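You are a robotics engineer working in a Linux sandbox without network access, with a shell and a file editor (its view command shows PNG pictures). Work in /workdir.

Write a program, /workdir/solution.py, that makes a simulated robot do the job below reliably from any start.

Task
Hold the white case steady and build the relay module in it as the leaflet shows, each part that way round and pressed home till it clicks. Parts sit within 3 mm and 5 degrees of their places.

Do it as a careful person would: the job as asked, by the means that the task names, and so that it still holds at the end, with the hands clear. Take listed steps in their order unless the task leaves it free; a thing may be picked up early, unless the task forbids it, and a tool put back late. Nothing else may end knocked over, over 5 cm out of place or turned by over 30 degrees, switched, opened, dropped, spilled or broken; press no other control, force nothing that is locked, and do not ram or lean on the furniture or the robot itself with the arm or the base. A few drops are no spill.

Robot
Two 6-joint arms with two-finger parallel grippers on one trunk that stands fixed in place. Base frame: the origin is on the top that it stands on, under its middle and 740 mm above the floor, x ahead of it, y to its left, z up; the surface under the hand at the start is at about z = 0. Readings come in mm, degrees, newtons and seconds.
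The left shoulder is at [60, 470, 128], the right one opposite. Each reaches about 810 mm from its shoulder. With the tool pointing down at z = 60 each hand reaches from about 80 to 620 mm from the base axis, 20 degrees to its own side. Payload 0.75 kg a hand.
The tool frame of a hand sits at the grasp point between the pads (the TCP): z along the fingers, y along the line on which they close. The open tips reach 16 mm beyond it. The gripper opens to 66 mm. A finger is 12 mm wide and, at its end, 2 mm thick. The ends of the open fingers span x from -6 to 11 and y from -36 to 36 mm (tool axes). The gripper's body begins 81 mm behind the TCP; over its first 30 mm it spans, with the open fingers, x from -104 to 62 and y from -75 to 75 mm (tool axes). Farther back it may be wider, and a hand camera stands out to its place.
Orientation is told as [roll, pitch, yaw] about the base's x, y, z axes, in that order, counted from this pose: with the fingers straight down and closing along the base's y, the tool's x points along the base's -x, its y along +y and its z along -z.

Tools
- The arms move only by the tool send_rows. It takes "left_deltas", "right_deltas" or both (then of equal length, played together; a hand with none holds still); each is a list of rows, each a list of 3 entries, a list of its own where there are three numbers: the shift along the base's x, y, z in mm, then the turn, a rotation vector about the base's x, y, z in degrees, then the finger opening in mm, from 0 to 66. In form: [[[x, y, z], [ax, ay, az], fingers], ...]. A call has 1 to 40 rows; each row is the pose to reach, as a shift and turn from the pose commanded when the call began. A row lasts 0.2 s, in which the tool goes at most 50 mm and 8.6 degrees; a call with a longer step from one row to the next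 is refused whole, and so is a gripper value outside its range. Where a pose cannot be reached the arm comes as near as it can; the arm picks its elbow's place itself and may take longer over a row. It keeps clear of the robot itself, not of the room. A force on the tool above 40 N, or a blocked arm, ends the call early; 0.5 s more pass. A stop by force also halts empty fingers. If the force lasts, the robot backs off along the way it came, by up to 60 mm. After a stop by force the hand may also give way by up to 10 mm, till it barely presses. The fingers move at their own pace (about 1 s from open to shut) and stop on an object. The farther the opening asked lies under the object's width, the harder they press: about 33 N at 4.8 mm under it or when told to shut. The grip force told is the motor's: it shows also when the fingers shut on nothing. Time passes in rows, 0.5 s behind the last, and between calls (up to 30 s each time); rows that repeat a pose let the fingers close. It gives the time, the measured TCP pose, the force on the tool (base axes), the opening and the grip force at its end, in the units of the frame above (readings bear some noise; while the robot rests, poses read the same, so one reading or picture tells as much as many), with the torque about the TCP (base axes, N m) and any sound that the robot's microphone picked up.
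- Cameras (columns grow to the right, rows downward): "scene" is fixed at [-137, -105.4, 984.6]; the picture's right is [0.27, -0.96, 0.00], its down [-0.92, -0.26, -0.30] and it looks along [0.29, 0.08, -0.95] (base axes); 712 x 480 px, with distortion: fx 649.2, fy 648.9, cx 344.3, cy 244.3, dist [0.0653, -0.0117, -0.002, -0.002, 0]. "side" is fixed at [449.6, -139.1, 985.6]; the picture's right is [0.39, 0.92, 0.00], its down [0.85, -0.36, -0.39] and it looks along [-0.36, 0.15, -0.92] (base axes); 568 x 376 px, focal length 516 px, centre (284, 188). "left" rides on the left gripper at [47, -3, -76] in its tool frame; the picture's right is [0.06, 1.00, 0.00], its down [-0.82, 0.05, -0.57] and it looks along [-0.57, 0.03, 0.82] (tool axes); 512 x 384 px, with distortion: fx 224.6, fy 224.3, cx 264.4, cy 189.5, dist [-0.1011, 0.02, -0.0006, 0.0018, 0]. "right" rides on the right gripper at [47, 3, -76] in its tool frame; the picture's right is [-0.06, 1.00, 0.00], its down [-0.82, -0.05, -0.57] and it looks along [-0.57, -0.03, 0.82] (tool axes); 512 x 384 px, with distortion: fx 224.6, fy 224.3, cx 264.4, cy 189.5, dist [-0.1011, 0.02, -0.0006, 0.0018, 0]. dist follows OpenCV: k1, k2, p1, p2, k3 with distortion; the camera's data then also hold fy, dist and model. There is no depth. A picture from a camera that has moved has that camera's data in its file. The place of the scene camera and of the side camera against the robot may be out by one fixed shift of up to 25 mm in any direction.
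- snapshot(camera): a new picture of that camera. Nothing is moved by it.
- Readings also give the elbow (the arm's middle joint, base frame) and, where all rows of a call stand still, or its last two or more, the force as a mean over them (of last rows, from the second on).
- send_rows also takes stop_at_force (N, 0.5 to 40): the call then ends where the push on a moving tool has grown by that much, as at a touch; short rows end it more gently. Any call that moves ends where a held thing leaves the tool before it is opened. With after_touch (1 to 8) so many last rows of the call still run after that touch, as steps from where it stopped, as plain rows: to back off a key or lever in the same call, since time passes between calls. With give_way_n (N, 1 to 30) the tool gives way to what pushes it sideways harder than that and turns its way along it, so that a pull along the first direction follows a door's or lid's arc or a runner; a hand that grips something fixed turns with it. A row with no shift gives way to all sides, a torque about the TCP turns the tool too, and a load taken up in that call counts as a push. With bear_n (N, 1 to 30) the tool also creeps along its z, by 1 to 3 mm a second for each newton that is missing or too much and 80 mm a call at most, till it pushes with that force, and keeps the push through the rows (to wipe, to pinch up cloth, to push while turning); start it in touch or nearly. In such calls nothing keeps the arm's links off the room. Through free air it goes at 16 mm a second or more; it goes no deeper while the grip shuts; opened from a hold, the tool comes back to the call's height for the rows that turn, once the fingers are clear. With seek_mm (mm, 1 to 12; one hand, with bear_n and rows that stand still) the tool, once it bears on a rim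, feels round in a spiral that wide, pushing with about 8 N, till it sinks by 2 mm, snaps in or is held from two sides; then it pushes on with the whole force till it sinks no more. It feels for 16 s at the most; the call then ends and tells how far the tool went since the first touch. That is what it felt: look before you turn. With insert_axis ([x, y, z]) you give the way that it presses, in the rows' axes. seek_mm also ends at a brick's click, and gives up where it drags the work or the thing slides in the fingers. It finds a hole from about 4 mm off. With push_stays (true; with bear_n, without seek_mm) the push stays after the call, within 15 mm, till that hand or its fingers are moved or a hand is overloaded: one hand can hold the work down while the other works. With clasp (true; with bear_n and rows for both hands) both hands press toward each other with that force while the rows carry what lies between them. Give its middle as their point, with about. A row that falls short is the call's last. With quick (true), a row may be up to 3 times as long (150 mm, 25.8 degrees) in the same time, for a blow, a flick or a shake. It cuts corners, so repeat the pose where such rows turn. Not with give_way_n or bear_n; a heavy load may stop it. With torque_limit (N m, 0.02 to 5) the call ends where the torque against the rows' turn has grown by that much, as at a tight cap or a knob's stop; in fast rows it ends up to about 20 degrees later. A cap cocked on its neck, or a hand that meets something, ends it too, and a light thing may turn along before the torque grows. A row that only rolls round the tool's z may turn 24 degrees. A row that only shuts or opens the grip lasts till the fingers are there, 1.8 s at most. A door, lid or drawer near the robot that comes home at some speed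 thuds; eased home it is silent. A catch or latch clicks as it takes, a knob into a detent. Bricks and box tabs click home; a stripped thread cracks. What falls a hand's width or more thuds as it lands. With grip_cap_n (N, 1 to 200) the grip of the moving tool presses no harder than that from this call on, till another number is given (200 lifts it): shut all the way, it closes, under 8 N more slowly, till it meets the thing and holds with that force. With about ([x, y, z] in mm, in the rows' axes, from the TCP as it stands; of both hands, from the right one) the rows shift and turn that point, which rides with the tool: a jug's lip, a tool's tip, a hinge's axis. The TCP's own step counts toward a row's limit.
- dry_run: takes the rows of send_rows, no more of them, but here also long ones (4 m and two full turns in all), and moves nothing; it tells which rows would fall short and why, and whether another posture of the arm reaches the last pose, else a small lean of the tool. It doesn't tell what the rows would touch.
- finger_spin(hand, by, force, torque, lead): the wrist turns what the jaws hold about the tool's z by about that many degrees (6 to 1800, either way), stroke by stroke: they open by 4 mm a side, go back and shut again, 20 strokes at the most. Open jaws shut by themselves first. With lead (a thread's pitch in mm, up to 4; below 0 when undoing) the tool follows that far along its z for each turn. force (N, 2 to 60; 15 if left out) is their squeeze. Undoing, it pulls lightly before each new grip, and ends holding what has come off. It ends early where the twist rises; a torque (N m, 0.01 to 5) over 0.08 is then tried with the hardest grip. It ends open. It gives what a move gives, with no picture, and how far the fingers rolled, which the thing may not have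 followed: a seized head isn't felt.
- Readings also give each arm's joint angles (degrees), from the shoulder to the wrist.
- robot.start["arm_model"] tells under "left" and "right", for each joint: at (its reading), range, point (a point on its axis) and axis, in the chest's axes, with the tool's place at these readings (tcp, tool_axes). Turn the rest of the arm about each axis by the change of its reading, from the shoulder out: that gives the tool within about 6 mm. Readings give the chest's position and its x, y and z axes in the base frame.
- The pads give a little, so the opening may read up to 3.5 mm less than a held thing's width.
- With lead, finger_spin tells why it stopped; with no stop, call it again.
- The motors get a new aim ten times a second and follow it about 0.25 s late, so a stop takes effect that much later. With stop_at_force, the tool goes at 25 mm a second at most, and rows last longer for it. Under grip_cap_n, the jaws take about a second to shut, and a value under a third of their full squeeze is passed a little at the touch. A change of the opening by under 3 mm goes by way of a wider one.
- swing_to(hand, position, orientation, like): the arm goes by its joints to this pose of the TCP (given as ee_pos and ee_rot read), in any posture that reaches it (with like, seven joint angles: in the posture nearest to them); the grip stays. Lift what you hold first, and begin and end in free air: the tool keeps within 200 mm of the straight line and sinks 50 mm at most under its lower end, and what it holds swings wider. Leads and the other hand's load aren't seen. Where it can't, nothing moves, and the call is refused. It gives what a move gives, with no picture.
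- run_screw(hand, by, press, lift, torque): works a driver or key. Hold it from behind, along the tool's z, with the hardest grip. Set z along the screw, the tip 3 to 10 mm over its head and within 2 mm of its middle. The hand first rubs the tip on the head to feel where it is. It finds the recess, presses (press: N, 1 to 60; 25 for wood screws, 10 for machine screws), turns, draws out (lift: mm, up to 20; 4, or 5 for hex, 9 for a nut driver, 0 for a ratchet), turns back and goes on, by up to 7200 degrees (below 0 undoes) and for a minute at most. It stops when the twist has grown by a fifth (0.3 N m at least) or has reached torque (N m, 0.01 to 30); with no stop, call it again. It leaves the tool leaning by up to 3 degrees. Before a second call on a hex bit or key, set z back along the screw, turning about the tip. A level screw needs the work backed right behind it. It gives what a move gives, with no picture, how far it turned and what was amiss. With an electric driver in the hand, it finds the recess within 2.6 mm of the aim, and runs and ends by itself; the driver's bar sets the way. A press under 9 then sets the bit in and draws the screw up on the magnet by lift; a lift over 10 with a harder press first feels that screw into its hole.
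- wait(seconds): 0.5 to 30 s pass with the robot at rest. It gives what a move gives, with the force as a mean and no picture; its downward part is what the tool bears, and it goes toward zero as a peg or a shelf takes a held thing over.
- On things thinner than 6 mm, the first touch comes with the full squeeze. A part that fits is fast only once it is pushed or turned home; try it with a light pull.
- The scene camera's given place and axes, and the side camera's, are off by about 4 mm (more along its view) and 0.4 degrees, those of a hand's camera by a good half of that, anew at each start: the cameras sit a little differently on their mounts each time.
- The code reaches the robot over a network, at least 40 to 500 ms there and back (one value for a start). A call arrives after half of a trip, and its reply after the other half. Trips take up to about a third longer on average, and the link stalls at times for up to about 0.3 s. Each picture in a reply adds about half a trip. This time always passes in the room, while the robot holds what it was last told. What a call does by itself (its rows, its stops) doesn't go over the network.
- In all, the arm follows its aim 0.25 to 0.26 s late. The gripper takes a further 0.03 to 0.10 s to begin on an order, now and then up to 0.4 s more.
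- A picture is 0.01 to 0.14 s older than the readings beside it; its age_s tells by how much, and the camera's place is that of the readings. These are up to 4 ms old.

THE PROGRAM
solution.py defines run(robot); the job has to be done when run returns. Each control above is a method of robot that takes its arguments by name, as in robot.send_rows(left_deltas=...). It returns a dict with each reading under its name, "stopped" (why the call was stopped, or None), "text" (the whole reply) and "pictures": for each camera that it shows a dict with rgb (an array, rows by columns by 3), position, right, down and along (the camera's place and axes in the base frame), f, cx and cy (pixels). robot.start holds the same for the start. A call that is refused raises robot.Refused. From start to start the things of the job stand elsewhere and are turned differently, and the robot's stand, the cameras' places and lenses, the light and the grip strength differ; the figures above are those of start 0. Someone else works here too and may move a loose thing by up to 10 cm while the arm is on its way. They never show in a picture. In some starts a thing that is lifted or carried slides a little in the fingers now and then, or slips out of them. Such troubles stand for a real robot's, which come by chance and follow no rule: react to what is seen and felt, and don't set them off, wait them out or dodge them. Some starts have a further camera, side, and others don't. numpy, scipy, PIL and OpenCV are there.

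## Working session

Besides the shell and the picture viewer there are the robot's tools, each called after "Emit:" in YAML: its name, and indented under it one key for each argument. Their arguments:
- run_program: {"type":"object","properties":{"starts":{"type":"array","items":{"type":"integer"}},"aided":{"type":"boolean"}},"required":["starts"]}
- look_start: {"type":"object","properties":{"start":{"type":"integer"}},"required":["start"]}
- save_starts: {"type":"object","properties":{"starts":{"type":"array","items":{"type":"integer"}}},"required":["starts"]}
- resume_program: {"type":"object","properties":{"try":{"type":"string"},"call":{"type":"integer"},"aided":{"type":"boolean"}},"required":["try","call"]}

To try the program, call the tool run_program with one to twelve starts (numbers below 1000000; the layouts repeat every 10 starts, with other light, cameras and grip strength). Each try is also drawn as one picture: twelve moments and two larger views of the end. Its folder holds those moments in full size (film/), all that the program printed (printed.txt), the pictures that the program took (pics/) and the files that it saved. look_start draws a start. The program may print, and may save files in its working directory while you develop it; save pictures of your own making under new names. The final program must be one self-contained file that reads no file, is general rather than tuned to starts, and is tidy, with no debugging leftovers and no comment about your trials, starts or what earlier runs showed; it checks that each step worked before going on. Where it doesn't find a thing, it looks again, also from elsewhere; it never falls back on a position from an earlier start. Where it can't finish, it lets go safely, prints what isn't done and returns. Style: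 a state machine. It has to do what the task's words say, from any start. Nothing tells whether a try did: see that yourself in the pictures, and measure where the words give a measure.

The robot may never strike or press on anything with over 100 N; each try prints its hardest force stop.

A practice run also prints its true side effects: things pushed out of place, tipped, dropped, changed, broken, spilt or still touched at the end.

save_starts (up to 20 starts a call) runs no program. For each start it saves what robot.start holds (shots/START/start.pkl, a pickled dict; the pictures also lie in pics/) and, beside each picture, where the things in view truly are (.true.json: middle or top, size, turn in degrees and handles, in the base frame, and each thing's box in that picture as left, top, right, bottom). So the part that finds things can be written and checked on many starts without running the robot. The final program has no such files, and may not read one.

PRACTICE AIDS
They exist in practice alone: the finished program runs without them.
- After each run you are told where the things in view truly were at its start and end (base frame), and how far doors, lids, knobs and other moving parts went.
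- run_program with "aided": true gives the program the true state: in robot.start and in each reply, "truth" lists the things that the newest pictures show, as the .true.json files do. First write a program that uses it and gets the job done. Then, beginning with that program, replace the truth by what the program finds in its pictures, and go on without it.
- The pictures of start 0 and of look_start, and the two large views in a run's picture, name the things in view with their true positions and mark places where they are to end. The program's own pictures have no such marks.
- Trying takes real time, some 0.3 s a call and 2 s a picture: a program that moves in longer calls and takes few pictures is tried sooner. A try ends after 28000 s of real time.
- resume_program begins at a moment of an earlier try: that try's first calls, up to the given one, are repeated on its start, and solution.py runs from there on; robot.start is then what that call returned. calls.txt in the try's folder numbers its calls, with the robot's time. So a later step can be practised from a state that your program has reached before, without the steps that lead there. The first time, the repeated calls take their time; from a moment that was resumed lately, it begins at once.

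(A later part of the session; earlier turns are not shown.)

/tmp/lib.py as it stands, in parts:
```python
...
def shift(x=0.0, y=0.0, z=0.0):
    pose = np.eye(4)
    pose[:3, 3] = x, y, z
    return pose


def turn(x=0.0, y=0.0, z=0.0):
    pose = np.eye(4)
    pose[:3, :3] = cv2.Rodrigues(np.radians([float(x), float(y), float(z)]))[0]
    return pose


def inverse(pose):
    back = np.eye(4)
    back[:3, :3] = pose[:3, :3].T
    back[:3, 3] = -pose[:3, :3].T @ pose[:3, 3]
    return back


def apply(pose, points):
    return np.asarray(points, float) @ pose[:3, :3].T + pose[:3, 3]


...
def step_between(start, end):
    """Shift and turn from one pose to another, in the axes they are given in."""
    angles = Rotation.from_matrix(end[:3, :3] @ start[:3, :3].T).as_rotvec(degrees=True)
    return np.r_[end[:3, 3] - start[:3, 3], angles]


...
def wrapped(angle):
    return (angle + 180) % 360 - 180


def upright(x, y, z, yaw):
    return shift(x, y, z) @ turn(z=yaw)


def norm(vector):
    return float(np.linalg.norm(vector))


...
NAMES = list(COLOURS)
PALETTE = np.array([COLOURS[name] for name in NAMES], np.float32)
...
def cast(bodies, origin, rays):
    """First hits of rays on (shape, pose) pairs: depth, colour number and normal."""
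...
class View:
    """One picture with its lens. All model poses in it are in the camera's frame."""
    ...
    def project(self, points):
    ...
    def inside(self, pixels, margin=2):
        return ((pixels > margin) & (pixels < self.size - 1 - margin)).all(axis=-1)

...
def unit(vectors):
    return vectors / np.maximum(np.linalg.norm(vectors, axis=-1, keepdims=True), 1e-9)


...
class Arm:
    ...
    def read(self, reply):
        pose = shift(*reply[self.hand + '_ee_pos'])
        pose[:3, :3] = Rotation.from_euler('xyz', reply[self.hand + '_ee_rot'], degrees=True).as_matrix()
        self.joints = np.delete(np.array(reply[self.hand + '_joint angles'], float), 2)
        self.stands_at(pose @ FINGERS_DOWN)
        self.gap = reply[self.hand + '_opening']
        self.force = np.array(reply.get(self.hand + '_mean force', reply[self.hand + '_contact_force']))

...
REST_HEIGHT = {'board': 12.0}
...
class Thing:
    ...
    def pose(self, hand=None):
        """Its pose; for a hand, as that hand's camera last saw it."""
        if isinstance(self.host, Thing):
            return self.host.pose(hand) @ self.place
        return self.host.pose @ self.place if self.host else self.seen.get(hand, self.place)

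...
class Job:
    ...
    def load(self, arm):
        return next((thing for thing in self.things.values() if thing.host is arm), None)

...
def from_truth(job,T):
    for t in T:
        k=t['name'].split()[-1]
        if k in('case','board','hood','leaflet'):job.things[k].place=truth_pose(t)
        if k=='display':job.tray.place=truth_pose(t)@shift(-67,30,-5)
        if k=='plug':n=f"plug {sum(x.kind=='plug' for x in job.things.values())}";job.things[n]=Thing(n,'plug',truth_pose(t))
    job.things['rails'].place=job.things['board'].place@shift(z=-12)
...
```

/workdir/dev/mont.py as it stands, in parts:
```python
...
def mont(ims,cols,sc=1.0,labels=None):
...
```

```bash
cd /workdir/dev; for f in dims.py dims.json models.py c_models.py mkexp.sh exp_head.py e3.py sh.py ld.py vz.py items.py dimfit.py plan_test.py mont.py; do echo "#### $f"; cat $f; done
```

```text
#### dims.py
D=dict(
 pcb_t=1.6,pcb_x=76.5,pcb_y=42.5,cham=11.,
 s_z=9.6,sl0=-72.5,sl1=-2.,sl_y=16.,rp0=-62.7,rpp=17.1,rp_w=4.85,rp_l=11.3,
 sr0=18.,sr1=71.5,sr_y=17.5,c_x=28.,c_w=5.9,c_l=13.3,r_x=47.3,r_w=2.6,r_l=14.,f_x=64.2,f_w=3.6,f_l=8.,p_z=3.,
 hs_x=7.5,hs_w=7.,hs_y=20.,hs_z=32.,hs_c=2.,fin=1.6,
 h_x0=-36.,h_x1=36.,h_w=13.5,h_y0=29.,h_y1=42.5,h_z=15.,hp_w=10.,hp_z0=4.,hp_z1=12.,hp_y=34.,
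 case_x=80.,case_y=46.,in_x=77.,in_y=43.,ear_x=102.,ear_y=12.,floor=2.,rib_z=6.,rib_x=71.,rib_y=3.,led_y0=37.,led_y1=43.,led_x=77.,key=10.,hole_x=91.,hole_r=3.,
 hood_x=76.5,hood_y=28.,hood_z=48.,b0=-72.,b1=-55.5,v0=-45.,v1=-8.6,vy=0.,vp=4.,vw=.8,w0=20.8,w1=53.5,wy=10.,wz=42.,
 tray_x=100.,tray_y=52.,tray_z=12.,
 rel_w=6.35,rel_l=14.5,rel_h=32.,rel_f=7.,rel_fw=4.5,rel_fl=11.,
 con_w=8.,con_l=16.,con_h=29.,con_f=7.,con_fw=5.5,con_fl=13.,con_lw=5.5,con_ll=13.,
 rad_w=6.5,rad_l=16.,rad_h=33.,rad_f=7.,rad_fw=2.2,rad_fl=13.5,rad_lw=5.,rad_l0=-15.,rad_l1=4.,rad_d=10.,rad_r=3.,
 fus_w=6.,fus_l=11.,fus_h=28.,fus_f=7.,fus_fw=3.2,fus_fl=7.6,
 dis_x=26.,dis_y=19.,dis_h=19.,dis_f=7.,dis_fx=16.,dis_fy=9.5,sc_x=21.,sc_y0=-3.,sc_y1=15.,bt_x=14.,bt_y=-11.,bt_r=3.5,
 pl_w=11.,pl_h=13.,pl_b=-13.,pl_m=5.,pl_n=13.,pl_nw=9.5,pl_z0=2.5,pl_z1=10.5,pl_sy=-7.,pl_sp=5.,pl_sr=1.7,pl_hw=1.6,pl_h0=3.5,pl_h1=8.,
 gap=66.,f_y0=0.,fa_x=7.5,fa_z=16.,fb_x=-4.,fb_z=14.,f_t=2.,fc_x=-22.,fc_y=4.,fd_x=21.,fd_y=4.,fe_x=21.,fe_y=38.,
 t_r0=-72.,t_rp=48.,t_ry=30.,t_my=-30.,t_rad=-75.,t_con=-31.,t_fus=7.,t_dis=67.,t_z=5.,
)
#### dims.json
{"pcb_t": 1.6, "pcb_x": 76.5, "pcb_y": 42.5, "cham": 12.024, "s_z": 10.181, "sl0": -72.233, "sl1": -1.658, "sl_y": 15.961, "rp0": -63, "rpp": 17, "rp_w": 4.744, "rp_l": 11.006, "sr0": 16.375, "sr1": 71.049, "sr_y": 17.999, "c_x": 27, "c_w": 5.539, "c_l": 12.963, "r_x": 46, "r_w": 2.627, "r_l": 14.1, "f_x": 63, "f_w": 3.397, "f_l": 8.082, "p_z": 1.7, "hs_x": 5.615, "hs_w": 6.954, "hs_y": 19.959, "hs_z": 31.67, "hs_c": 2.053, "fin": 1.182, "h_x0": -36, "h_x1": 36, "h_w": 12.9, "h_y0": 28.594, "h_y1": 42.537, "h_z": 20.47, "hp_w": 10.191, "hp_z0": 11.374, "hp_z1": 17.962, "hp_y": 34.0, "case_x": 80.0, "case_y": 46.0, "in_x": 77.532, "in_y": 42.495, "ear_x": 102.0, "ear_y": 11.955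, "floor": 2.518, "rib_z": 7.375, "rib_x": 70.173, "rib_y": 2.835, "led_y0": 37.225, "led_y1": 42.5, "led_x": 77.444, "key": 10.878, "hole_x": 91.045, "hole_r": 2.901, "hood_x": 76.5, "hood_y": 28.0, "hood_z": 48.0, "b0": -72.156, "b1": -55.908, "v0": -45.794, "v1": -9.484, "vy": 0.065, "vp": 4.027, "vw": 0.947, "w0": 19.8, "w1": 52.532, "wy": 9.658, "wz": 40.069, "tray_x": 100, "tray_y": 55, "tray_z": 12, "rel_w": 6.25, "rel_l": 14.4, "rel_h": 31.5, "rel_f": 7.0, "rel_fw": 4.5, "rel_fl": 11.0, "con_w": 7.9, "con_l": 15.9, "con_h": 28.5, "con_f": 7.0, "con_fw": 5.5, "con_fl": 13.0, "con_lw": 6, "con_ll": 14, "rad_w": 5.924, "rad_l": 15.755, "rad_h": 31.5, "rad_f": 7.0, "rad_fw": 2.2, "rad_fl": 13.5, "rad_lw": 5.632, "rad_l0": -14.852, "rad_l1": 4.79, "rad_d": 10.311, "rad_r": 2.955, "fus_w": 5.971, "fus_l": 10.946, "fus_h": 27.5, "fus_f": 7.0, "fus_fw": 3.2, "fus_fl": 7.6, "dis_x": 25.58, "dis_y": 18.987, "dis_h": 19.051, "dis_f": 7.0, "dis_fx": 16.0, "dis_fy": 9.5, "sc_x": 20.987, "sc_y0": -3.172, "sc_y1": 15.005, "bt_x": 13.967, "bt_y": -11.03, "bt_r": 3.504, "pl_w": 11.0, "pl_h": 12.76, "pl_b": -12.935, "pl_m": 4.796, "pl_n": 12.875, "pl_nw": 9.625, "pl_z0": 2.973, "pl_z1": 9.838, "pl_sy": -6.308, "pl_sp": 5.136, "pl_sr": 1.869, "pl_hw": 1.6, "pl_h0": 3.5, "pl_h1": 8.0, "gap": 66.0, "f_y0": 0, "fa_x": 8.424, "fa_z": 15.754, "fb_x": -1.795, "fb_z": 16.212, "f_t": 0.9, "fc_x": -25.44, "fc_y": 6.316, "fd_x": 21.0, "fd_y": 4.0, "fe_x": 21.557, "fe_y": 31.592, "t_r0": -71.2, "t_rp": 48, "t_ry": 30, "t_my": -30, "t_rad": -75, "t_con": -31, "t_fus": 7, "t_dis": 67, "t_z": 5.0}#### models.py
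def pocket_block(x0,x1,hy,z0,z1,zf,pockets,colour,floor=None):
    out=[];x=x0
    for cx,w,l in pockets:
        out+=[box(x,cx-w,-hy,hy,z0,z1,colour),box(cx-w,cx+w,l,hy,z0,z1,colour),box(cx-w,cx+w,-hy,-l,z0,z1,colour),box(cx-w,cx+w,-l,l,0.1,zf,floor or colour)];x=cx+w
    return out+[box(x,x1,-hy,hy,z0,z1,colour)]
def pieces(name,D):
    class d:pass
    d.__dict__;d=type('d',(),D)
    if name=='board':
        X,Y,c,t=d.pcb_x,d.pcb_y,d.cham,d.pcb_t
        P=[prism([(-X,-Y),(X,-Y),(X,Y),(-X+c,Y),(-X,Y-c)],0,t,'pcb')]
        P+=pocket_block(d.sl0,d.sl1,d.sl_y,t,d.s_z,d.p_z,[(d.rp0+k*d.rpp,d.rp_w,d.rp_l) for k in range(4)],'socket')
        P+=pocket_block(d.sr0,d.sr1,d.sr_y,t,d.s_z,d.p_z,[(d.c_x,d.c_w,d.c_l),(d.r_x,d.r_w,d.r_l),(d.f_x,d.f_w,d.f_l)],'socket')
        P+=[box(d.hs_x-d.hs_c,d.hs_x+d.hs_c,-d.hs_y,d.hs_y,t,d.hs_z,'fins')]
        for y in np.linspace(-d.hs_y+d.fin/2,d.hs_y-d.fin/2,8):P+=[box(d.hs_x-d.hs_w,d.hs_x+d.hs_w,y-d.fin/2,y+d.fin/2,t,d.hs_z,'fins')]
        for x in (d.h_x0,d.h_x1):
            for s in (-1,1):
                P+=[box(x-d.h_w,x+d.h_w,s*d.h_y0,s*d.hp_y,t,d.h_z,'header'),
                    box(x-d.h_w,x+d.h_w,s*d.hp_y,s*d.h_y1,d.hp_z1,d.h_z,'header'),box(x-d.h_w,x+d.h_w,s*d.hp_y,s*d.h_y1,t,d.hp_z0,'header'),
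                    box(x-d.h_w,x-d.hp_w,s*d.hp_y,s*d.h_y1,d.hp_z0,d.hp_z1,'header'),box(x+d.h_w,x+d.hp_w,s*d.hp_y,s*d.h_y1,d.hp_z0,d.hp_z1,'header')]
        return P
    if name=='case':
        X,Y,x,y=d.case_x,d.case_y,d.in_x,d.in_y
        P=[box(-x,x,-y,y,0,d.floor,'white'),box(-d.rib_x,d.rib_x,-d.rib_y,d.rib_y,d.floor,d.rib_z,'white')]
        for s in(-1,1):
            P+=[box(-X,X,s*y,s*Y,0,14,'white'),box(s*x,s*X,-y,y,0,14,'white'),box(s*X,s*d.ear_x,-d.ear_y,d.ear_y,0,14,'white'),dot(s*d.hole_x,0,d.hole_r,14,'hole'),box(-d.led_x,d.led_x,s*d.led_y0,s*d.led_y1,d.floor,d.rib_z,'white')]
        return P+[prism([(-x,y),(-x,y-d.key),(-x+d.key,y)],d.floor,14,'key')]
    if name=='hood':
        X,Y,Z=d.hood_x,d.hood_y,d.hood_z
        P=pocket_block(-X,X,Y,0,Z,d.wz,[((d.w0+d.w1)/2,(d.w1-d.w0)/2,d.wy)],'hood')
        return P+[patch(d.b0,d.b1,-Y+.1,Y-.1,Z,'band')]+[patch(d.v0,d.v1,d.vy+k*d.vp-d.vw,d.vy+k*d.vp+d.vw,Z,'ink') for k in range(6)]
    if name[:3]=='tip':return pieces('fingers',{**D,'gap':float(name[3:])})[::2]
    if name=='roots':return pieces('fingers',D)[1::2]
    if name=='fingers':
        P=[]
        for s in(-1,1):
            g=d.gap/2+d.f_y0
            R=lambda r:[(x,s*(g+y),z) for x,y,z in r]
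            P+=[loft(R([(d.fa_x,0,d.fa_z),(d.fb_x,0,d.fb_z),(d.fb_x,d.f_t,d.fb_z),(d.fa_x,d.f_t,d.fa_z)]),R([(d.fd_x,d.fd_y,-52),(d.fc_x,d.fc_y,-52),(-15,d.fe_y,-52),(d.fe_x,d.fe_y,-52)]),'finger')]
            P+=[loft(*[R([(x,y,z) for x,z in[(-25,-50),(18,-40),(27,-48),(29,-60),(20,-80),(-25,-80)]]) for y in(6,45)],'finger')]
        return P
    if name=='leaflet':return [loft([(-210,-96,0),(210,-96,0),(210,45,265),(-210,45,265)],[(-210,-94,0),(210,-94,0),(210,47,265),(-210,47,265)],'white')]
    if name=='tray':return [box(-d.tray_x,d.tray_x,-d.tray_y,d.tray_y,0,d.tray_z,'tray')]
    def part(k,c):
        g=lambda n:D[k+'_'+n]
        return [box(-g('w'),g('w'),-g('l'),g('l'),g('f'),g('h'),c),box(-g('fw'),g('fw'),-g('fl'),g('fl'),0,g('f'),c)]
    if name in('orange','blue'):return part('rel',name)
    if name=='fuse':return part('fus','yellow')
    if name=='converter':return part('con','silver')+[patch(-d.con_lw,d.con_lw,-d.con_ll,d.con_ll,d.con_h,'label')]
    if name=='radio':return part('rad','red')+[patch(-d.rad_lw,d.rad_lw,d.rad_l0,d.rad_l1,d.rad_h,'label'),dot(0,d.rad_d,d.rad_r,d.rad_h+.5,'gold')]
    if name=='display':
        return [box(-d.dis_x,d.dis_x,-d.dis_y,d.dis_y,d.dis_f,d.dis_h,'black'),box(-d.dis_fx,d.dis_fx,-d.dis_fy,d.dis_fy,0,d.dis_f,'black'),patch(-d.sc_x,d.sc_x,d.sc_y0,d.sc_y1,d.dis_h,'screen')]+[dot(k*d.bt_x,d.bt_y,d.bt_r,d.dis_h+.5,'label') for k in(-1,0,1)]
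    if name=='plug':
        return [box(-d.pl_w,d.pl_w,d.pl_b,d.pl_m,0,d.pl_h,'plug'),box(-d.pl_nw,d.pl_nw,d.pl_m,d.pl_n,d.pl_z0,d.pl_z1,'plug')]+[dot(k*d.pl_sp,d.pl_sy,d.pl_sr,d.pl_h,'screw') for k in(-1.5,-.5,.5,1.5)]+[box(k*d.pl_sp-d.pl_hw,k*d.pl_sp+d.pl_hw,d.pl_b-.05,d.pl_b,d.pl_h0,d.pl_h1,'hole') for k in(-1.5,-.5,.5,1.5)]
def layout(name,D):
    d=type('d',(),D)
    if name=='kit':
        return [('tray',shift())]+[(c,shift(d.t_r0+k*d.t_rp,d.t_ry,d.t_z)) for k,c in enumerate(('orange','blue','blue','orange'))]+[(n,shift(x,d.t_my,d.t_z)) for n,x in(('radio',d.t_rad),('converter',d.t_con),('fuse',d.t_fus),('display',d.t_dis))]
    return [(name,shift())]
#### c_models.py
SHAPES={k:Shape(pieces(k,D),5 if k in('board','case','hood','tray') else 3.5) for k in 'case board hood tray orange blue converter radio fuse display plug leaflet'.split()}
def finger_shapes(gap):
    P=pieces('fingers',{**D,'gap':gap});return Shape(P[::2]),Shape(P[1::2])
#### mkexp.sh
cd /workdir; (echo "import sys"; cat src/a_geom.py src/b_solid.py dev/dims.py; echo "D.update($(cat dev/dims.json))"; cat dev/models.py dev/c_models.py src/d_*.py src/e_kin.py src/f_arm.py src/g_things.py src/h_job.py dev/exp_head.py "$@") > ${OUT:-solution.py}
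#### exp_head.py
import pickle,time,json,glob,traceback
np.set_printoptions(precision=2,suppress=True,linewidth=200)
class Rec:
    def __init__(s,r):s.r=r;s.start=r.start;s.log=[];s.Refused=r.Refused;s.notes=[];s.base=0;s.t0=time.time()
    def __getattr__(s,n):
        def f(**k):
            r=getattr(s.r,n)(**k);s.log.append((n,k,r))
            if 'click' in r['text'] or r.get('stopped') or 'out of reach' in r['text'] or 'sound' in r['text'] or 'thud' in r['text']:print('  !',len(s.log),s.said())
            return r
        return f
    def said(s):return [x[:260] for x in s.log[-1][2]['text'].split('\n') if not x.startswith(('left_','right_','t:','chest','left j','right j','stops so','hardest'))]
    def save(s):pickle.dump((s.start,s.log),open('log.pkl','wb'));pickle.dump(s.notes,open('notes.pkl','wb'))
def truth_pose(t):return upright(t['centre'][0],t['centre'][1],t['foot_top_z'][0],t['yaw'])
REC=None
def checkpoint(job,tag):
    nm=lambda h:None if h is None else ('arm',h.hand) if isinstance(h,Arm) else ('thing',h.name)
    st=dict(things={k:(t.kind,t.place,nm(t.host),t.seen) for k,t in job.things.items()},arms={h:{k:v for k,v in vars(a).items() if k!='link'} for h,a in job.arms.items()},holder=job.holder and job.holder.hand,done=job.done)
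    n=len(REC.log)+REC.base;pickle.dump(st,open(f'ck_{n}.pkl','wb'));print('CK',n,tag,f'{time.time()-REC.t0:.0f}s')
def restore(job,run,n):
    st=pickle.load(open(glob.glob(f'/workdir/runs/{run}*/ck_{n}.pkl')[0],'rb'));REC.base=n
    for k,(kind,pl,h,seen) in st['things'].items():
        t=job.things.setdefault(k,Thing(k,kind));t.place=pl;t.seen=seen
    for k,(kind,pl,h,seen) in st['things'].items():job.things[k].host=None if h is None else job.arms[h[1]] if h[0]=='arm' else job.things[h[1]]
    for h,d in st['arms'].items():vars(job.arms[h]).update(d)
    job.holder=st['holder'] and job.arms[st['holder']];job.done=st['done']
_measure=Job.measure
def measure(job,view,thing,level,guess=None):
    g=thing.pose(view.hand) if guess is None else guess
    f=_measure(job,view,thing,level,guess);e=f.edges
    if VERBOSE:print('   see',len(REC.log),thing.name,f'sup {f.support:.2f} n {f.count}',to_twist(inverse(g@shift(*thing.shape.middle))@f.seen@shift(*thing.shape.middle)).round(1),f'tilt {tilt_of(f.seen):.1f} z {f.seen[2,3]:.1f}')
    if e is not None:REC.notes.append(dict(call=len(REC.log)-1,name=thing.name,kind=thing.kind,pose=f.pose,cam=view.pose,mount=job.arms[view.hand].mount if view.hand else None,support=f.support,a=view.project(apply(f.pose,e.points-e.halves*.5)).astype('f4'),b=view.project(apply(f.pose,e.points+e.halves*.5)).astype('f4'),w=e.weight.astype('f2')))
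    return f
Job.measure=measure
VERBOSE=True
def from_truth(job,T):
    for t in T:
        k=t['name'].split()[-1]
        if k in('case','board','hood','leaflet'):job.things[k].place=truth_pose(t)
        if k=='display':job.tray.place=truth_pose(t)@shift(-67,30,-5)
        if k=='plug':n=f"plug {sum(x.kind=='plug' for x in job.things.values())}";job.things[n]=Thing(n,'plug',truth_pose(t))
    job.things['rails'].place=job.things['board'].place@shift(z=-12)
def run(robot):
    global REC
    REC=r=Rec(robot)
    try:main(r)
    except Exception:traceback.print_exc(limit=-4,file=sys.stdout)
    finally:r.save()
#### e3.py
def press_log(job,arm,step,part,n=16,inc=2.):
    hand=arm.hand;axis=job.case.pose(hand)[:3,:3]@step.axis;c0=job.link.clicks;f0=arm.force.copy()
    gap=job.offset(arm,step,part)[0]
    for k in range(n):
        gap-=inc
        arm.aim_at(arm.aim_for(job.aligned(arm,step,part,gap),0.5),free=False,rest=2)
        g,ac,tu=job.offset(arm,step,part)
        print(f'  push want {gap:.1f} gap {g:.1f}',ac.round(1),tu.round(1),'F',(arm.force-f0).round(1),'op',arm.gap)
        if job.link.clicks>c0 or REC.log[-1][2]['stopped'] or -(arm.force-f0)@axis>32:break
    v=job.look(arm);job.track(v,job.case,NEAR);job.track(v,part,NEAR);print('after',job.offset(arm,step,part))
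def get_ready(job,step,part):
    score,grasp,hold=job.plan(step,part);print('plan',step.name,score)
    arm,other=job.arms[step.hand],job.arms[OTHER[step.hand]]
    if hold is not None:
        job.free_case();job.go(arm,REST_POSES[arm.hand]);job.hold_case(other,hold);checkpoint(job,'held')
    job.pick(arm,part,grasp);checkpoint(job,'picked')
    job.line_up(arm,step,part);print('lined',job.offset(arm,step,part));checkpoint(job,'lined')
    return arm
def begin(r):
    job=Job(r);from_truth(job,r.start['truth'])
    for a in job.arms.values():
        job.go(a,REST_POSES[a.hand]);print(job.calibrate(a),to_twist(inverse(a.given_mount)@a.mount))
    checkpoint(job,'rest');return job
def main(r):
    job=begin(r);step=STEPS[0];part=job.things['board']
    arm=get_ready(job,step,part)
    press_log(job,arm,step,part)
#### sh.py
"""python sh.py run call... : overlays of the fits made in those pictures"""
from ld import *
import os
def sh(run,calls,sc=1.5,cols=3,crop=None,lines=True,out='a',gamma=.75):
    d=sorted(glob.glob(f'/workdir/runs/{run}*'))[0];s,l=pickle.load(open(d+'/log.pkl','rb'));N=pickle.load(open(d+'/notes.pkl','rb'));ims=[]
    for c in calls:
        o=cv2.resize((255*(bgr(pic(l,c-1))/255)**gamma).astype(np.uint8),None,fx=sc,fy=sc,interpolation=cv2.INTER_CUBIC)
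        for n in N:
            if n.get('call')==c-1 and lines:
                for p,q,w in zip(n['a'],n['b'],n['w']):cv2.line(o,tuple(np.round(((p+.5)*sc-.5)*16).astype(int)),tuple(np.round(((q+.5)*sc-.5)*16).astype(int)),(0,255,255) if w>.45 else (0,0,255),1,cv2.LINE_AA,4)
        if crop:o=o[int(crop[1]*sc):int(crop[3]*sc),int(crop[0]*sc):int(crop[2]*sc)]
        ims.append(o)
    cv2.imwrite(f'/workdir/v/{out}.png',mont(ims,cols,1,calls))
if __name__=='__main__':
    kw=dict(a.split('=') for a in sys.argv[2:] if '=' in a)
    sh(sys.argv[1],[int(a) for a in sys.argv[2:] if '=' not in a],**{k:eval(v) for k,v in kw.items()})
#### ld.py
import pickle,glob,sys,cv2,numpy as np
from mont import mont
def load(run):
    d=glob.glob(f'/workdir/runs/{run:03d}_*')[0] if isinstance(run,int) else run
    return pickle.load(open(d+'/log.pkl','rb'))
def pic(l,i): 
    return list(l[i][2]['pictures'].values())[0]
def bgr(p): return p['rgb'][...,::-1].copy()
#### vz.py
import os,sys,json,time
from ld import *
for f in ('src/a_geom.py','src/b_solid.py','src/d_view.py','dev/dims.py','dev/models.py'):exec(open('/workdir/'+f).read())
if os.path.exists('/workdir/dev/dims.json'):D.update(json.load(open('/workdir/dev/dims.json')))
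np.set_printoptions(precision=2,suppress=True,linewidth=170)
def group(name,D=D):return [(Shape(pieces(n,D),5 if n in('board','case','hood','tray') else 3.5),T) for n,T in layout(name,D)]
def overlay(view,fits,sc=2,crop=True,gamma=.75):
    o=cv2.resize((255*(view.rgb[...,::-1]/255)**gamma).astype(np.uint8),None,fx=sc,fy=sc,interpolation=cv2.INTER_CUBIC);al=[]
    for f in fits:
        e=f.edges
        if e is None:continue
        a=view.project(apply(f.pose,e.points-e.halves*.5));b=view.project(apply(f.pose,e.points+e.halves*.5));al.append(a)
        for p,q,w in zip(a,b,e.weight):
            cv2.line(o,tuple(np.round(((p+.5)*sc-.5)*16).astype(int)),tuple(np.round(((q+.5)*sc-.5)*16).astype(int)),(0,255,255) if w>.45 else (0,0,255),1,cv2.LINE_AA,4)
    if crop and al:
        a=np.concatenate(al);lo=np.maximum(a.min(0)-12,0)*sc;hi=(a.max(0)+12)*sc;o=o[int(lo[1]):int(hi[1]),int(lo[0]):int(hi[0])]
    return o
def truth_pose(t):
    n=t['name'];c=t['centre']
    return upright(c[0],c[1],t['foot_top_z'][0],t['yaw'])
#### items.py
from dimfit import *
NM={'board':'green relay board','case':'white module case','hood':'grey module hood'}
def calib(s,h):
    v=View(s['pictures'][h]);f=fit(v,group('tip66'),inverse(MOUNT[h]),[2,2,3,.25,.25,.25],[(Shape(pieces('roots',D)),inverse(MOUNT[h]))],pivot=MOUNT[h],reach=12);return inverse(f.pose)
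def truths(l,i,name):
    for k in range(i,-1,-1):
        t=[t for t in l[k][2].get('truth',[]) if t['name']==name]
        if t:return t
def get(run,name,idx,reach=30):
    s,l=load(run);M={h:calib(s,h) for h in MOUNT};out=[]
    for i in idx:
        h=l[i][1]['camera'];v=with_fingers(View(pic(l,i)),h,before(l,i,h+'_opening')[h+'_opening'],M[h])
        if name=='kit':
            t=truths(l,i,'black display')[0];P=truth_pose(t)@inverse(layout('kit',D)[-1][1])
        else:P=truth_pose(truths(l,i,NM[name])[0])
        f=fit(v,group(name),inverse(v.pose)@P,[8,8,4,3,3,3],reach=reach);f=fit(v,group(name),f.pose,[2,2,2,1,1,1],reach=8)
        out.append(dict(view=v,name=name,pose=f.pose,fit=f,tag=(run,i)))
    return out
#### dimfit.py
from vz import *
exec(open('/workdir/src/e_kin.py').read())
def tool(reply,h):
    P=shift(*reply[h+'_ee_pos']);P[:3,:3]=Rotation.from_euler('xyz',reply[h+'_ee_rot'],degrees=True).as_matrix();return P@FINGERS_DOWN
def before(l,i,key):
    for k in range(i,-1,-1):
        if key in l[k][2]:return l[k][2]
def pts(name,Dn,base,kw={}):
    out=[]
    for (n,T),(sh,_) in zip(layout(name,Dn),base):
        E=np.concatenate([e for _,e,_ in pieces(n,Dn)])
        out.append(apply(T,E[sh.edge_of,0]+(E[sh.edge_of,1]-E[sh.edge_of,0])*sh.along[:,None]))
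    return np.concatenate(out)
def dimfit(items,keys,iters=5,prior=2.,doubt=(2,2,2,1,1,1),reach=6,blur=1.3,verbose=True):
    """items: list of dict(view,name,pose[,others])"""
    D0={k:D[k] for k in keys}
    for it in range(iters):
        H=np.eye(len(keys))/prior**2;g=np.array([D0[k]-D[k] for k in keys])/prior**2
        cache={}
        for t in items:
            n=t['name']
            if n not in cache:
                G=group(n);p0=pts(n,D,G);cache[n]=(G,[(pts(n,{**D,k:D[k]+.05},G)-p0)/.05 for k in keys])
            G,dp=cache[n];v=t['view']
            piv=t.get('pivot',shift(*G[0][0].middle));g0=t.get('anchor',t['pose']);db=np.array(t.get('doubt',doubt),float)
            f=fit(v,G,g0,db,t.get('others',()),pivot=piv,reach=reach);t['pose']=f.pose;t['fit']=f;e=f.edges
            tw=to_twist(inverse(piv)@inverse(g0)@f.pose@piv)
            if e is None:continue
            e.measure(v,f.pose,6)
            off,S=e.slopes(v,f.pose,piv);r,w=e.match(off,blur if it>1 else blur*1.5)
            J=np.stack([((v.project(apply(f.pose,e.points+.01*d[e.index]))-e.pixels)*e.normals).sum(1)-off for d in dp],1)/.01
            w=w*np.clip(e.length/8,.3,1)*np.where(e.same,.5,1)*t.get('w',1)
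            P=np.diag(db**-2.)*('anchor' in t);A=(S.T*w)@S+np.eye(6)*1e-3+P;B=(S.T*w)@J;X=np.linalg.solve(A,np.c_[B,(S.T*w)@r-P@tw])
            H+=(J.T*w)@J-B.T@X[:,:-1];g+=(J.T*w)@r-B.T@X[:,-1]
        d=np.linalg.solve(H,g)
        for k,x in zip(keys,d):D[k]=round(float(D[k]+x),3)
    sd=np.sqrt(np.diag(np.linalg.inv(H)))
    if verbose:
        print(' '.join(f'{k}={D[k]:.2f}({s:.2f})' for k,s in zip(keys,sd)));print('support',[round(t['fit'].support,2) for t in items])
def save():json.dump(D,open('/workdir/dev/dims.json','w'))
def show(items,cols=3,sc=2,out='a',**k):
    cv2.imwrite(f'/workdir/v/{out}.png',mont([overlay(t['view'],[t['fit']],sc,**k) for t in items],cols))
MOUNT={'left':from_twist([47,-2.8,-75.4,-28.09,-26.51,83.61]),'right':from_twist([47,3.2,-75.9,-26.9,-28.57,90.2])}
def with_fingers(v,h,gap,mount=None):
    v.fingers=[(Shape(pieces('fingers',{**D,'gap':gap})),inverse(MOUNT[h] if mount is None else mount))];return v
def view_of(l,i):
    h=l[i][1]['camera'];v=View(pic(l,i))
    return with_fingers(v,h,before(l,i,h+'_opening')[h+'_opening']) if h in MOUNT else v
#### plan_test.py
import pickle,glob,json,time,sys
exec(open('/tmp/lib.py').read())
def all_truth(st):
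    T={}
    for f in glob.glob(f'/workdir/shots/{st}/pics/*.true.json')+glob.glob(f'/workdir/shots/{st+10}/pics/*.true.json'):
        for t in json.load(open(f))['things']:
            if not any(u['name']==t['name'] and norm(np.subtract(u['centre'],t['centre']))<8 for u in T.values()):T[len(T)]=t
    return list(T.values())
class R:pass
def desc(G):
    return f"y{yaw_of(G@FINGERS_DOWN):.0f}p{np.degrees(np.arcsin(-G[2,0]))*-1:.0f}" if G is not None else '-'
for st in range(10):
    r=R();r.start=pickle.load(open(f'/workdir/shots/{st}/start.pkl','rb'));job=Job(r);from_truth(job,all_truth(st));out=[];t0=time.time()
    for step in STEPS:
        parts=[job.things[step.name]] if step.name in job.things else [t for t in job.things.values() if t.kind=='plug' and t.host is None]
        (sc,g,h),part=max(((job.plan(step,p),p) for p in parts),key=lambda x:x[0][0])
        out.append(f"{step.name[:3]} {sc:.0f} {desc(g)}"+(f" H{desc(h)}" if h is not None else ''))
        if h is not None:job.holder=a=job.arms[OTHER[step.hand]];a.joints=reachable(a.hand,job.case.pose()@h)
        part.put(job.case,step.home)
    print(st,' | '.join(out),f'{time.time()-t0:.0f}s')
#### mont.py
import sys,cv2,numpy as np
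def mont(ims,cols,sc=1.0,labels=None):
    ims=[cv2.resize(i,None,fx=sc,fy=sc,interpolation=cv2.INTER_CUBIC if sc>1 else cv2.INTER_AREA) if sc!=1 else i.copy() for i in ims]
    h=max(i.shape[0] for i in ims);w=max(i.shape[1] for i in ims)
    rows=(len(ims)+cols-1)//cols
    o=np.zeros((rows*h,cols*w,3),np.uint8)
    for k,i in enumerate(ims):
        if i.ndim==2:i=cv2.cvtColor(i,cv2.COLOR_GRAY2BGR)
        if labels: cv2.putText(i,str(labels[k]),(4,16),0,0.55,(0,255,255),1,cv2.LINE_AA)
        o[k//cols*h:k//cols*h+i.shape[0],k%cols*w:k%cols*w+i.shape[1]]=i
    return o
if __name__=='__main__':
    out,cols,sc=sys.argv[1],int(sys.argv[2]),float(sys.argv[3])
    fs=sys.argv[4:]
    cv2.imwrite(out,mont([cv2.imread(f) for f in fs],cols,sc,[f.replace('pics/','')[-24:-4] for f in fs]))
```

```bash
cd /workdir; ls runs; ls runs/012*; ls shots/0 shots/0/pics; python dev/mont.py v/a.png 2 1.0 shots/0/pics/*scene.png shots/0/pics/*side.png shots/0/pics/*left.png shots/0/pics/*right.png
```

```text
002_start8
003_start8
004_start9
005_start8
006_start8
006_start9
007_start8
007_start9
008_start17
009_start17
010_start16
011_start16
012_start16
calls.txt
ck_14.pkl
ck_4.pkl
film
film.png
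log.pkl
notes.pkl
pics
printed.txt
solution.py
shots/0:
pics
start.pkl

shots/0/pics:
000_left.json
000_left.png
000_left.true.json
000_right.json
000_right.png
000_right.true.json
000_scene.json
000_scene.png
000_scene.true.json
000_side.json
000_side.png
000_side.true.json
```

View /workdir/start0/pics/000_scene.png

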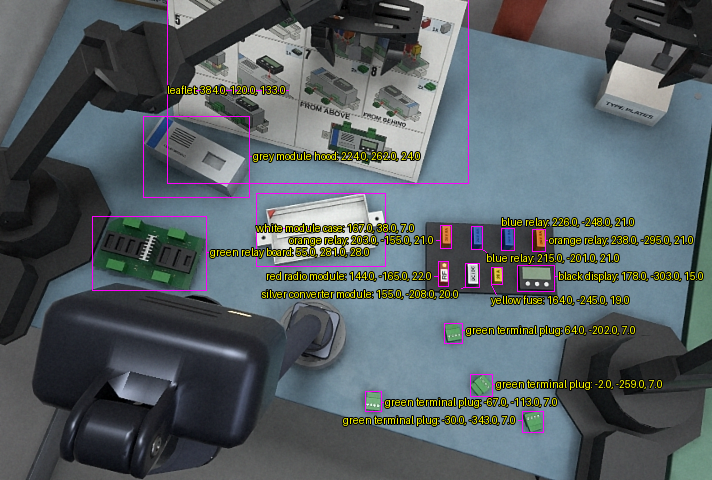

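View /workdir/v/a.png

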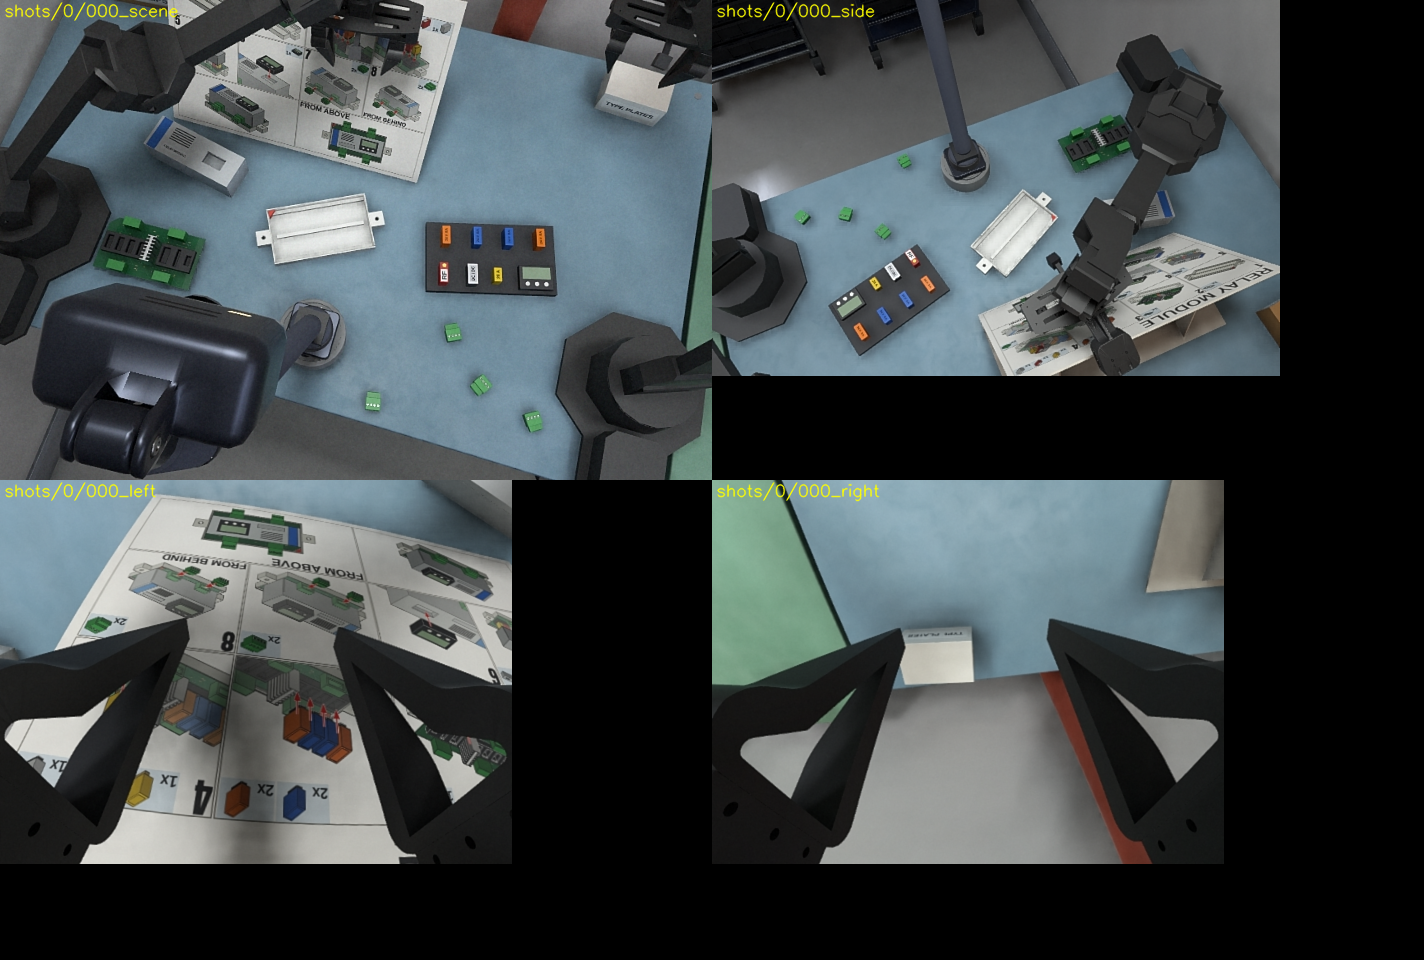

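```bash
cd /workdir; cat > src/d_wsearch.py <<'EOF'
# ----------------------------------------------------------------------------
# Searching: a model's colours are tried all over the table.
# ----------------------------------------------------------------------------

FAMILIES = (('table',), ('white', 'fins', 'hood', 'silver', 'label', 'screen', 'screw'),
            ('socket', 'hole', 'ink', 'tray', 'black', 'finger'), ('pcb', 'header', 'plug'),
            ('band', 'blue'), ('key', 'red'), ('orange', 'gold'), ('yellow',))
FAMILY = np.array([next(k for k, names in enumerate(FAMILIES) if name in names) for name in NAMES])
UNSEEN = 0.45


def soft(value, limit, width):
    return 0.5 + 0.5 * np.tanh((value - limit) / width)


class Colours:
    """How much each pixel of a view looks like each family of colours."""

    def __init__(self, view, covers=()):
        self.view = view
        logs = np.log(cv2.GaussianBlur(view.rgb, (0, 0), 0.8) + 8)
        red, green = logs[..., 0] - logs[..., 2], logs[..., 1] - logs[..., 2]
        table = (red > -0.7) & (red < -0.14) & (green > -0.33) & (green < -0.02) & (logs[..., 2] > 4.4)
        if table.mean() > 0.02:
            logs += np.log(PALETTE[0] + 8) - np.median(logs[table], axis=0)
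        light = logs.mean(axis=2) - np.log(PALETTE[0] + 8).mean()
        warmth, verdure = logs[..., 0] - logs[..., 2], logs[..., 1] - logs[..., ::2].mean(axis=2)
        warm, blue = soft(warmth, 0.3, 0.15), soft(-warmth, 0.68, 0.14)
        green = soft(verdure, 0.2, 0.07) * (1 - warm)
        plain = (1 - warm) * (1 - blue) * (1 - green)
        dark, cool = soft(-light, 0.72, 0.2), soft(-warmth, 0.235, 0.05)
        yellow, red = soft(verdure / np.maximum(warmth, 0.3), 0.26, 0.08), soft(-verdure, 0.09, 0.06)
        self.maps = np.stack([plain * (1 - dark) * cool, plain * (1 - dark) * (1 - cool), plain * dark, green, blue,
                              warm * red, warm * (1 - red) * (1 - yellow), warm * yellow], axis=2)
        self.hidden = self.covered(view.fingers + list(covers))
        self.maps[self.hidden] = UNSEEN

    def covered(self, bodies):
        view = self.view
        columns, rows = np.meshgrid(*[np.arange(2, side, 4.0) for side in view.size])
        pixels = (np.c_[columns.ravel(), rows.ravel()] - view.centre) / view.focal
        flat = cv2.undistortPoints(pixels[:, None], np.eye(3), view.dist)[:, 0]
        hit = np.isfinite(cast(bodies, np.zeros(3), unit(np.c_[flat, np.ones(len(flat))]))[0])
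        hit = cv2.dilate(hit.reshape(rows.shape).astype(np.uint8), np.ones((3, 3), np.uint8))
        hidden = cv2.resize(hit, tuple(view.size), interpolation=cv2.INTER_NEAREST) > 0
        hidden[[0, -1]] = hidden[:, [0, -1]] = True
        return hidden

    def pixels(self, points):
        spots = np.clip(self.view.project(points) + 0.5, 0, self.view.size - 1).astype(np.int32)
        return spots[..., 1], spots[..., 0]

    def scores(self, pattern, pose, shifts):
        """How well a pattern matches with the pose shifted in so many ways, all in the camera's frame."""
        points, family, weight = pattern
        return self.maps[(*self.pixels(apply(pose, points) + shifts[:, None]), family)] @ weight

    def agreement(self, pattern, pose):
        """How well the part of a pattern that is in sight matches, and which share that is."""
        points, family, weight = pattern
        spots = self.pixels(apply(pose, points))
        weight = weight * ~self.hidden[spots]
        return float(self.maps[(*spots, family)] @ weight / (weight.sum() + 1e-9)), float(weight.sum())


def pattern_of(group, eye, floor, count):
    """Points of a group, and of the table round it, that are seen from eye: places, families and weights."""
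    corners = np.concatenate([apply(place, shape.points) for shape, place in group])
    feet = eye[:2] + (corners[:, :2] - eye[:2]) * (eye[2] - floor) / np.maximum(eye[2] - corners[:, 2:], 30)
    low, high = feet.min(axis=0), feet.max(axis=0)
    spacing = np.sqrt(np.prod(high - low)) / 40
    rim = int(np.clip(9 / spacing, 2, 9))
    xs, ys = np.meshgrid(*[np.arange(a - rim * spacing, b + rim * spacing, spacing) for a, b in zip(low, high)])
    ground = np.c_[xs.ravel(), ys.ravel(), np.full(xs.size, floor)]
    rays = unit(ground - eye)
    depth, colour, _ = cast(group, eye, rays)
    hit = np.isfinite(depth)
    points = np.where(hit[:, None], eye + rays * np.minimum(depth, 1e5)[:, None], ground)
    near = cv2.dilate(hit.reshape(xs.shape).astype(np.uint8), np.ones((2 * rim + 1,) * 2, np.uint8)).ravel() > 0
    members = [np.flatnonzero(near & (FAMILY[colour] == k)) for k in range(len(FAMILIES))]
    shares = np.sqrt([len(chosen) for chosen in members])
    shares /= shares.sum()
    random, picks, weights = np.random.default_rng(2), [], []
    for chosen, share in zip(members, shares):
        picks.append(random.permutation(chosen)[:int(np.ceil(count * share))])
        weights.append(np.full(len(picks[-1]), share / max(len(picks[-1]), 1)))
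    picks = np.concatenate(picks)
    return points[picks], FAMILY[colour[picks]], np.concatenate(weights)


def grid_of(middle, reach, spacing):
    ticks = [np.arange(-(side // spacing), side // spacing + 1) * spacing for side in np.broadcast_to(reach, 2)]
    return np.array([[middle[0] + x, middle[1] + y, 0] for x in ticks[0] for y in ticks[1]])


def sweep(colours, pattern, base, spots, yaws):
    """Scores (yaws by spots) of a pattern that is turned about its z and set on each spot."""
    camera = inverse(colours.view.pose)
    return np.array([colours.scores(pattern, camera @ turn(z=yaw) @ base, spots @ camera[:3, :3].T) for yaw in yaws])


def candidates(colours, group, base, middle, reach, yaws, count):
    """Likely poses of a group that lies like base, anywhere within reach of the middle."""
    size = norm(group[0][0].high[:2] - group[0][0].low[:2])
    spacing = np.clip(size / 14, 4, 9)
    group = [(shape, base @ place) for shape, place in group]
    spots = grid_of(middle, reach, spacing)
    spots = spots[colours.view.inside(colours.view.project(apply(inverse(colours.view.pose), spots)), -60)]
    if not len(spots):
        return []
    scores = sweep(colours, pattern_of(group, np.array([0, 0, 3000.0]), 0, 90), np.eye(4), spots, yaws)
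    found = []
    for _ in range(count):
        row, column = np.unravel_index(scores.argmax(), scores.shape)
        spot, yaw = spots[column], yaws[row]
        scores[np.ix_(np.abs(wrapped(yaws - yaw)) < 50, np.linalg.norm(spots - spot, axis=1) < size / 3)] = 0
        for fineness in (2, 5):
            pattern = pattern_of(group, apply(inverse(upright(*spot, yaw)), colours.view.pose[:3, 3]), 0, 200)
            near, turns = grid_of(spot, 4.1 * spacing / fineness, spacing / fineness), yaw + np.arange(-3, 4) * 8 / fineness
            local = sweep(colours, pattern, np.eye(4), near, turns)
            row, column = np.unravel_index(local.argmax(), local.shape)
            spot, yaw = near[column], turns[row]
        found.append((float(local.max()), upright(*spot, yaw) @ base))
    return sorted(found, key=lambda pair: -pair[0])
EOF
cat > dev/search_test.py <<'EOF'
import pickle,glob,json,time,sys
exec(open('/tmp/lib.py').read())
from mont import mont
def all_truth(st):
    T={}
    for f in glob.glob(f'/workdir/shots/{st}/pics/*.true.json')+glob.glob(f'/workdir/shots/{(st+10)%20}/pics/*.true.json'):
        for t in json.load(open(f))['things']:
            if not any(u['name']==t['name'] and norm(np.subtract(u['centre'],t['centre']))<8 for u in T.values()):T[len(T)]=t
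    return list(T.values())
class R:pass
def job_of(st):
    r=R();r.start=pickle.load(open(f'/workdir/shots/{st}/start.pkl','rb'));job=Job(r);from_truth(job,all_truth(st));return r,job
if __name__=='__main__':
  for st in map(int,sys.argv[1:]):
    r,job=job_of(st)
    for cam in('scene','side'):
        if cam not in r.start['pictures']:continue
        v=View(r.start['pictures'][cam]);t0=time.time();C=Colours(v);out=[]
        for k in('case','board','hood','tray','leaflet'):
            th=job.things[k];P=th.pose();G=[(m.shape,inverse(P)@m.pose()) for m in job.members(th)]
            c=candidates(C,G,shift(z=REST_HEIGHT.get(k,0)),(150,0) if k!='leaflet' else (450,0),(220,380),np.arange(0,360,12.),3)
            e=[step_between(P,p) for s,p in c]
            out.append(f"{k[:4]} "+(f"{c[0][0]:.2f}/{c[1][0]:.2f} {e[0][0]:.0f},{e[0][1]:.0f},{e[0][5]:.0f}" if c else '-'))
        print(st,cam,' | '.join(out),f'{time.time()-t0:.1f}s',flush=True)
EOF
cd dev; OUT=/tmp/lib.py sh mkexp.sh; python search_test.py 0 1 2 3 4 5 6 7 8 9
```

```text
0 scene case 0.89/0.87 6,-17,-0 | boar 0.81/0.81 7,-16,1 | hood 0.65/0.60 11,-21,10 | tray 0.73/0.41 4,-17,-0 | leaf 0.64/0.53 -108,-171,-103 5.4s
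0 side case 0.87/0.84 -2,-14,-2 | boar 0.77/0.73 -2,-10,1 | hood 0.64/0.60 141,-344,-80 | tray 0.63/0.50 -2,-17,-0 | leaf 0.73/0.64 -2,-28,179 5.1s
1 scene case 0.92/0.87 -26,-7,1 | boar 0.85/0.74 -26,-9,-0 | hood 0.81/0.59 -28,-9,-2 | tray 0.69/0.47 -26,-6,0 | leaf 0.58/0.56 -218,57,-155 4.7s
1 side case 0.87/0.69 -26,-1,-1 | boar 0.72/0.68 -28,5,179 | hood 0.52/0.51 -144,-212,159 | tray 0.81/0.33 -22,-8,1 | leaf 0.60/0.51 -6,-162,-27 4.7s
2 scene case 0.86/0.74 -6,-11,-179 | boar 0.74/0.72 -4,-11,0 | hood 0.62/0.57 140,-348,43 | tray 0.86/0.28 -6,-14,-1 | leaf 0.61/0.59 -45,-131,-105 4.3s
2 side case 0.87/0.85 -3,-9,0 | boar 0.62/0.61 -7,3,-175 | hood 0.61/0.53 -37,-321,-154 | tray 0.81/0.26 -1,-14,1 | leaf 0.55/0.55 88,-179,-179 4.8s
3 scene case 0.87/0.86 22,12,-1 | boar 0.78/0.70 20,16,1 | hood 0.75/0.62 21,14,0 | tray 0.70/0.40 22,11,-1 | leaf 0.55/0.54 -40,136,146 4.5s
3 side case 0.91/0.81 12,5,-1 | boar 0.57/0.57 9,7,-177 | hood 0.55/0.41 27,-49,-31 | tray 0.80/0.38 13,9,0 | leaf 0.55/0.42 -128,281,-20 4.4s
4 scene case 0.87/0.85 -8,3,0 | boar 0.79/0.75 -9,6,-1 | hood 0.60/0.57 136,-191,14 | tray 0.73/0.39 -8,1,-1 | leaf 0.59/0.56 36,-122,-159 4.5s
4 side case 0.73/0.69 224,-128,-132 | boar 0.71/0.64 -4,14,0 | hood 0.55/0.51 85,-218,-158 | tray 0.82/0.37 -6,5,1 | leaf 0.59/0.54 -46,-88,-126 4.2s
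5 scene case 0.91/0.86 17,14,-1 | boar 0.83/0.78 18,16,0 | hood 0.76/0.56 20,13,-1 | tray 0.68/0.34 17,12,1 | leaf 0.59/0.55 16,-153,-137 4.4s
5 side case 0.88/0.66 12,7,1 | boar 0.72/0.70 12,16,-178 | hood 0.57/0.53 13,-304,-35 | tray 0.83/0.46 12,7,-1 | leaf 0.60/0.59 -17,-12,-8 4.1s
6 scene case 0.91/0.89 -3,-8,1 | boar 0.75/0.69 -2,-5,0 | hood 0.67/0.57 1,-5,1 | tray 0.73/0.40 -2,-10,0 | leaf 0.58/0.55 8,-150,70 4.6s
6 side case 0.76/0.75 4,-9,177 | boar 0.74/0.73 0,3,-1 | hood 0.59/0.51 148,-177,-138 | tray 0.76/0.30 -0,-11,0 | leaf 0.70/0.54 -206,-42,-176 4.4s
7 scene case 0.91/0.88 -14,-14,0 | boar 0.82/0.76 -13,-12,-1 | hood 0.78/0.62 -11,-12,-0 | tray 0.68/0.43 -13,-15,-1 | leaf 0.64/0.59 -15,-61,128 4.4s
7 side case 0.88/0.85 -13,-11,0 | boar 0.60/0.56 -13,-2,0 | hood 0.61/0.50 -85,-333,-177 | tray 0.84/0.38 -17,-15,1 | leaf 0.50/0.45 -123,386,0 4.3s
8 scene case 0.81/0.76 -13,16,-178 | boar 0.64/0.58 -12,14,1 | hood 0.50/0.50 135,-158,-166 | tray 0.56/0.34 -21,18,-3 | leaf 0.61/0.48 -153,91,158 4.5s
8 side case 0.88/0.86 -3,22,0 | boar 0.75/0.72 1,13,-179 | hood 0.76/0.63 -1,22,-1 | tray 0.70/0.44 -1,20,1 | leaf 0.53/0.51 -49,-38,134 4.7s
9 scene case 0.87/0.86 -24,3,2 | boar 0.80/0.72 -24,8,0 | hood 0.77/0.64 -27,5,1 | tray 0.68/0.39 -24,9,-1 | leaf 0.60/0.57 -66,-151,-140 4.6s
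9 side case 0.84/0.71 -30,26,0 | boar 0.66/0.64 -37,41,2 | hood 0.60/0.60 -115,-298,156 | tray 0.82/0.40 -21,16,-1 | leaf 0.60/0.60 -59,12,169 4.4s
```

```bash
cd /workdir/dev; cat > t.py <<'EOF'
from search_test import *
ims=[]
cols=np.array([(178,154,122),(230,230,230),(20,20,20),(40,200,40),(255,30,30),(0,0,255),(0,140,255),(0,255,255)],np.float32)
for st,cam in((0,'scene'),(8,'scene'),(4,'side'),(13,'scene')):
    r,job=job_of(st);v=View(r.start['pictures'][cam]);C=Colours(v)
    ims+=[v.rgb[...,::-1].astype(np.uint8),np.clip(C.maps@cols,0,255).astype(np.uint8)]
cv2.imwrite('/workdir/v/a.png',mont(ims,2,.9))
for st in range(10):
    T=all_truth(st);t=[t for t in T if t['name']=='leaflet'][0];print(st,t['centre'],t['size'],t['yaw'],t['foot_top_z'],sorted({t['name'] for t in T if t['name'].split()[-1] not in 'case board hood leaflet display plug relay module fuse'.split()}))
EOF
python t.py
```

```text
0 [384.0, 120.0, 133.0] [420.0, 193.0, 265.0] -90.0 [0.0, 265.0] []
1 [455.0, -50.0, 133.0] [420.0, 193.0, 265.0] -87.0 [0.0, 265.0] []
2 [465.0, 107.0, 133.0] [420.0, 193.0, 265.0] -106.0 [0.0, 265.0] []
3 [491.0, 94.0, 133.0] [420.0, 193.0, 265.0] -93.0 [0.0, 265.0] []
4 [420.0, 60.0, 133.0] [420.0, 193.0, 265.0] -97.0 [0.0, 265.0] []
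5 [388.0, 60.0, 133.0] [420.0, 193.0, 265.0] -82.0 [0.0, 265.0] ['carton of rail clips']
6 [445.0, -12.0, 133.0] [420.0, 193.0, 265.0] -97.0 [0.0, 265.0] []
7 [431.0, 11.0, 133.0] [420.0, 193.0, 265.0] -105.0 [0.0, 265.0] []
8 [486.0, 7.0, 133.0] [420.0, 193.0, 265.0] -79.0 [0.0, 265.0] []
9 [511.0, 85.0, 133.0] [420.0, 193.0, 265.0] -87.0 [0.0, 265.0] []
```

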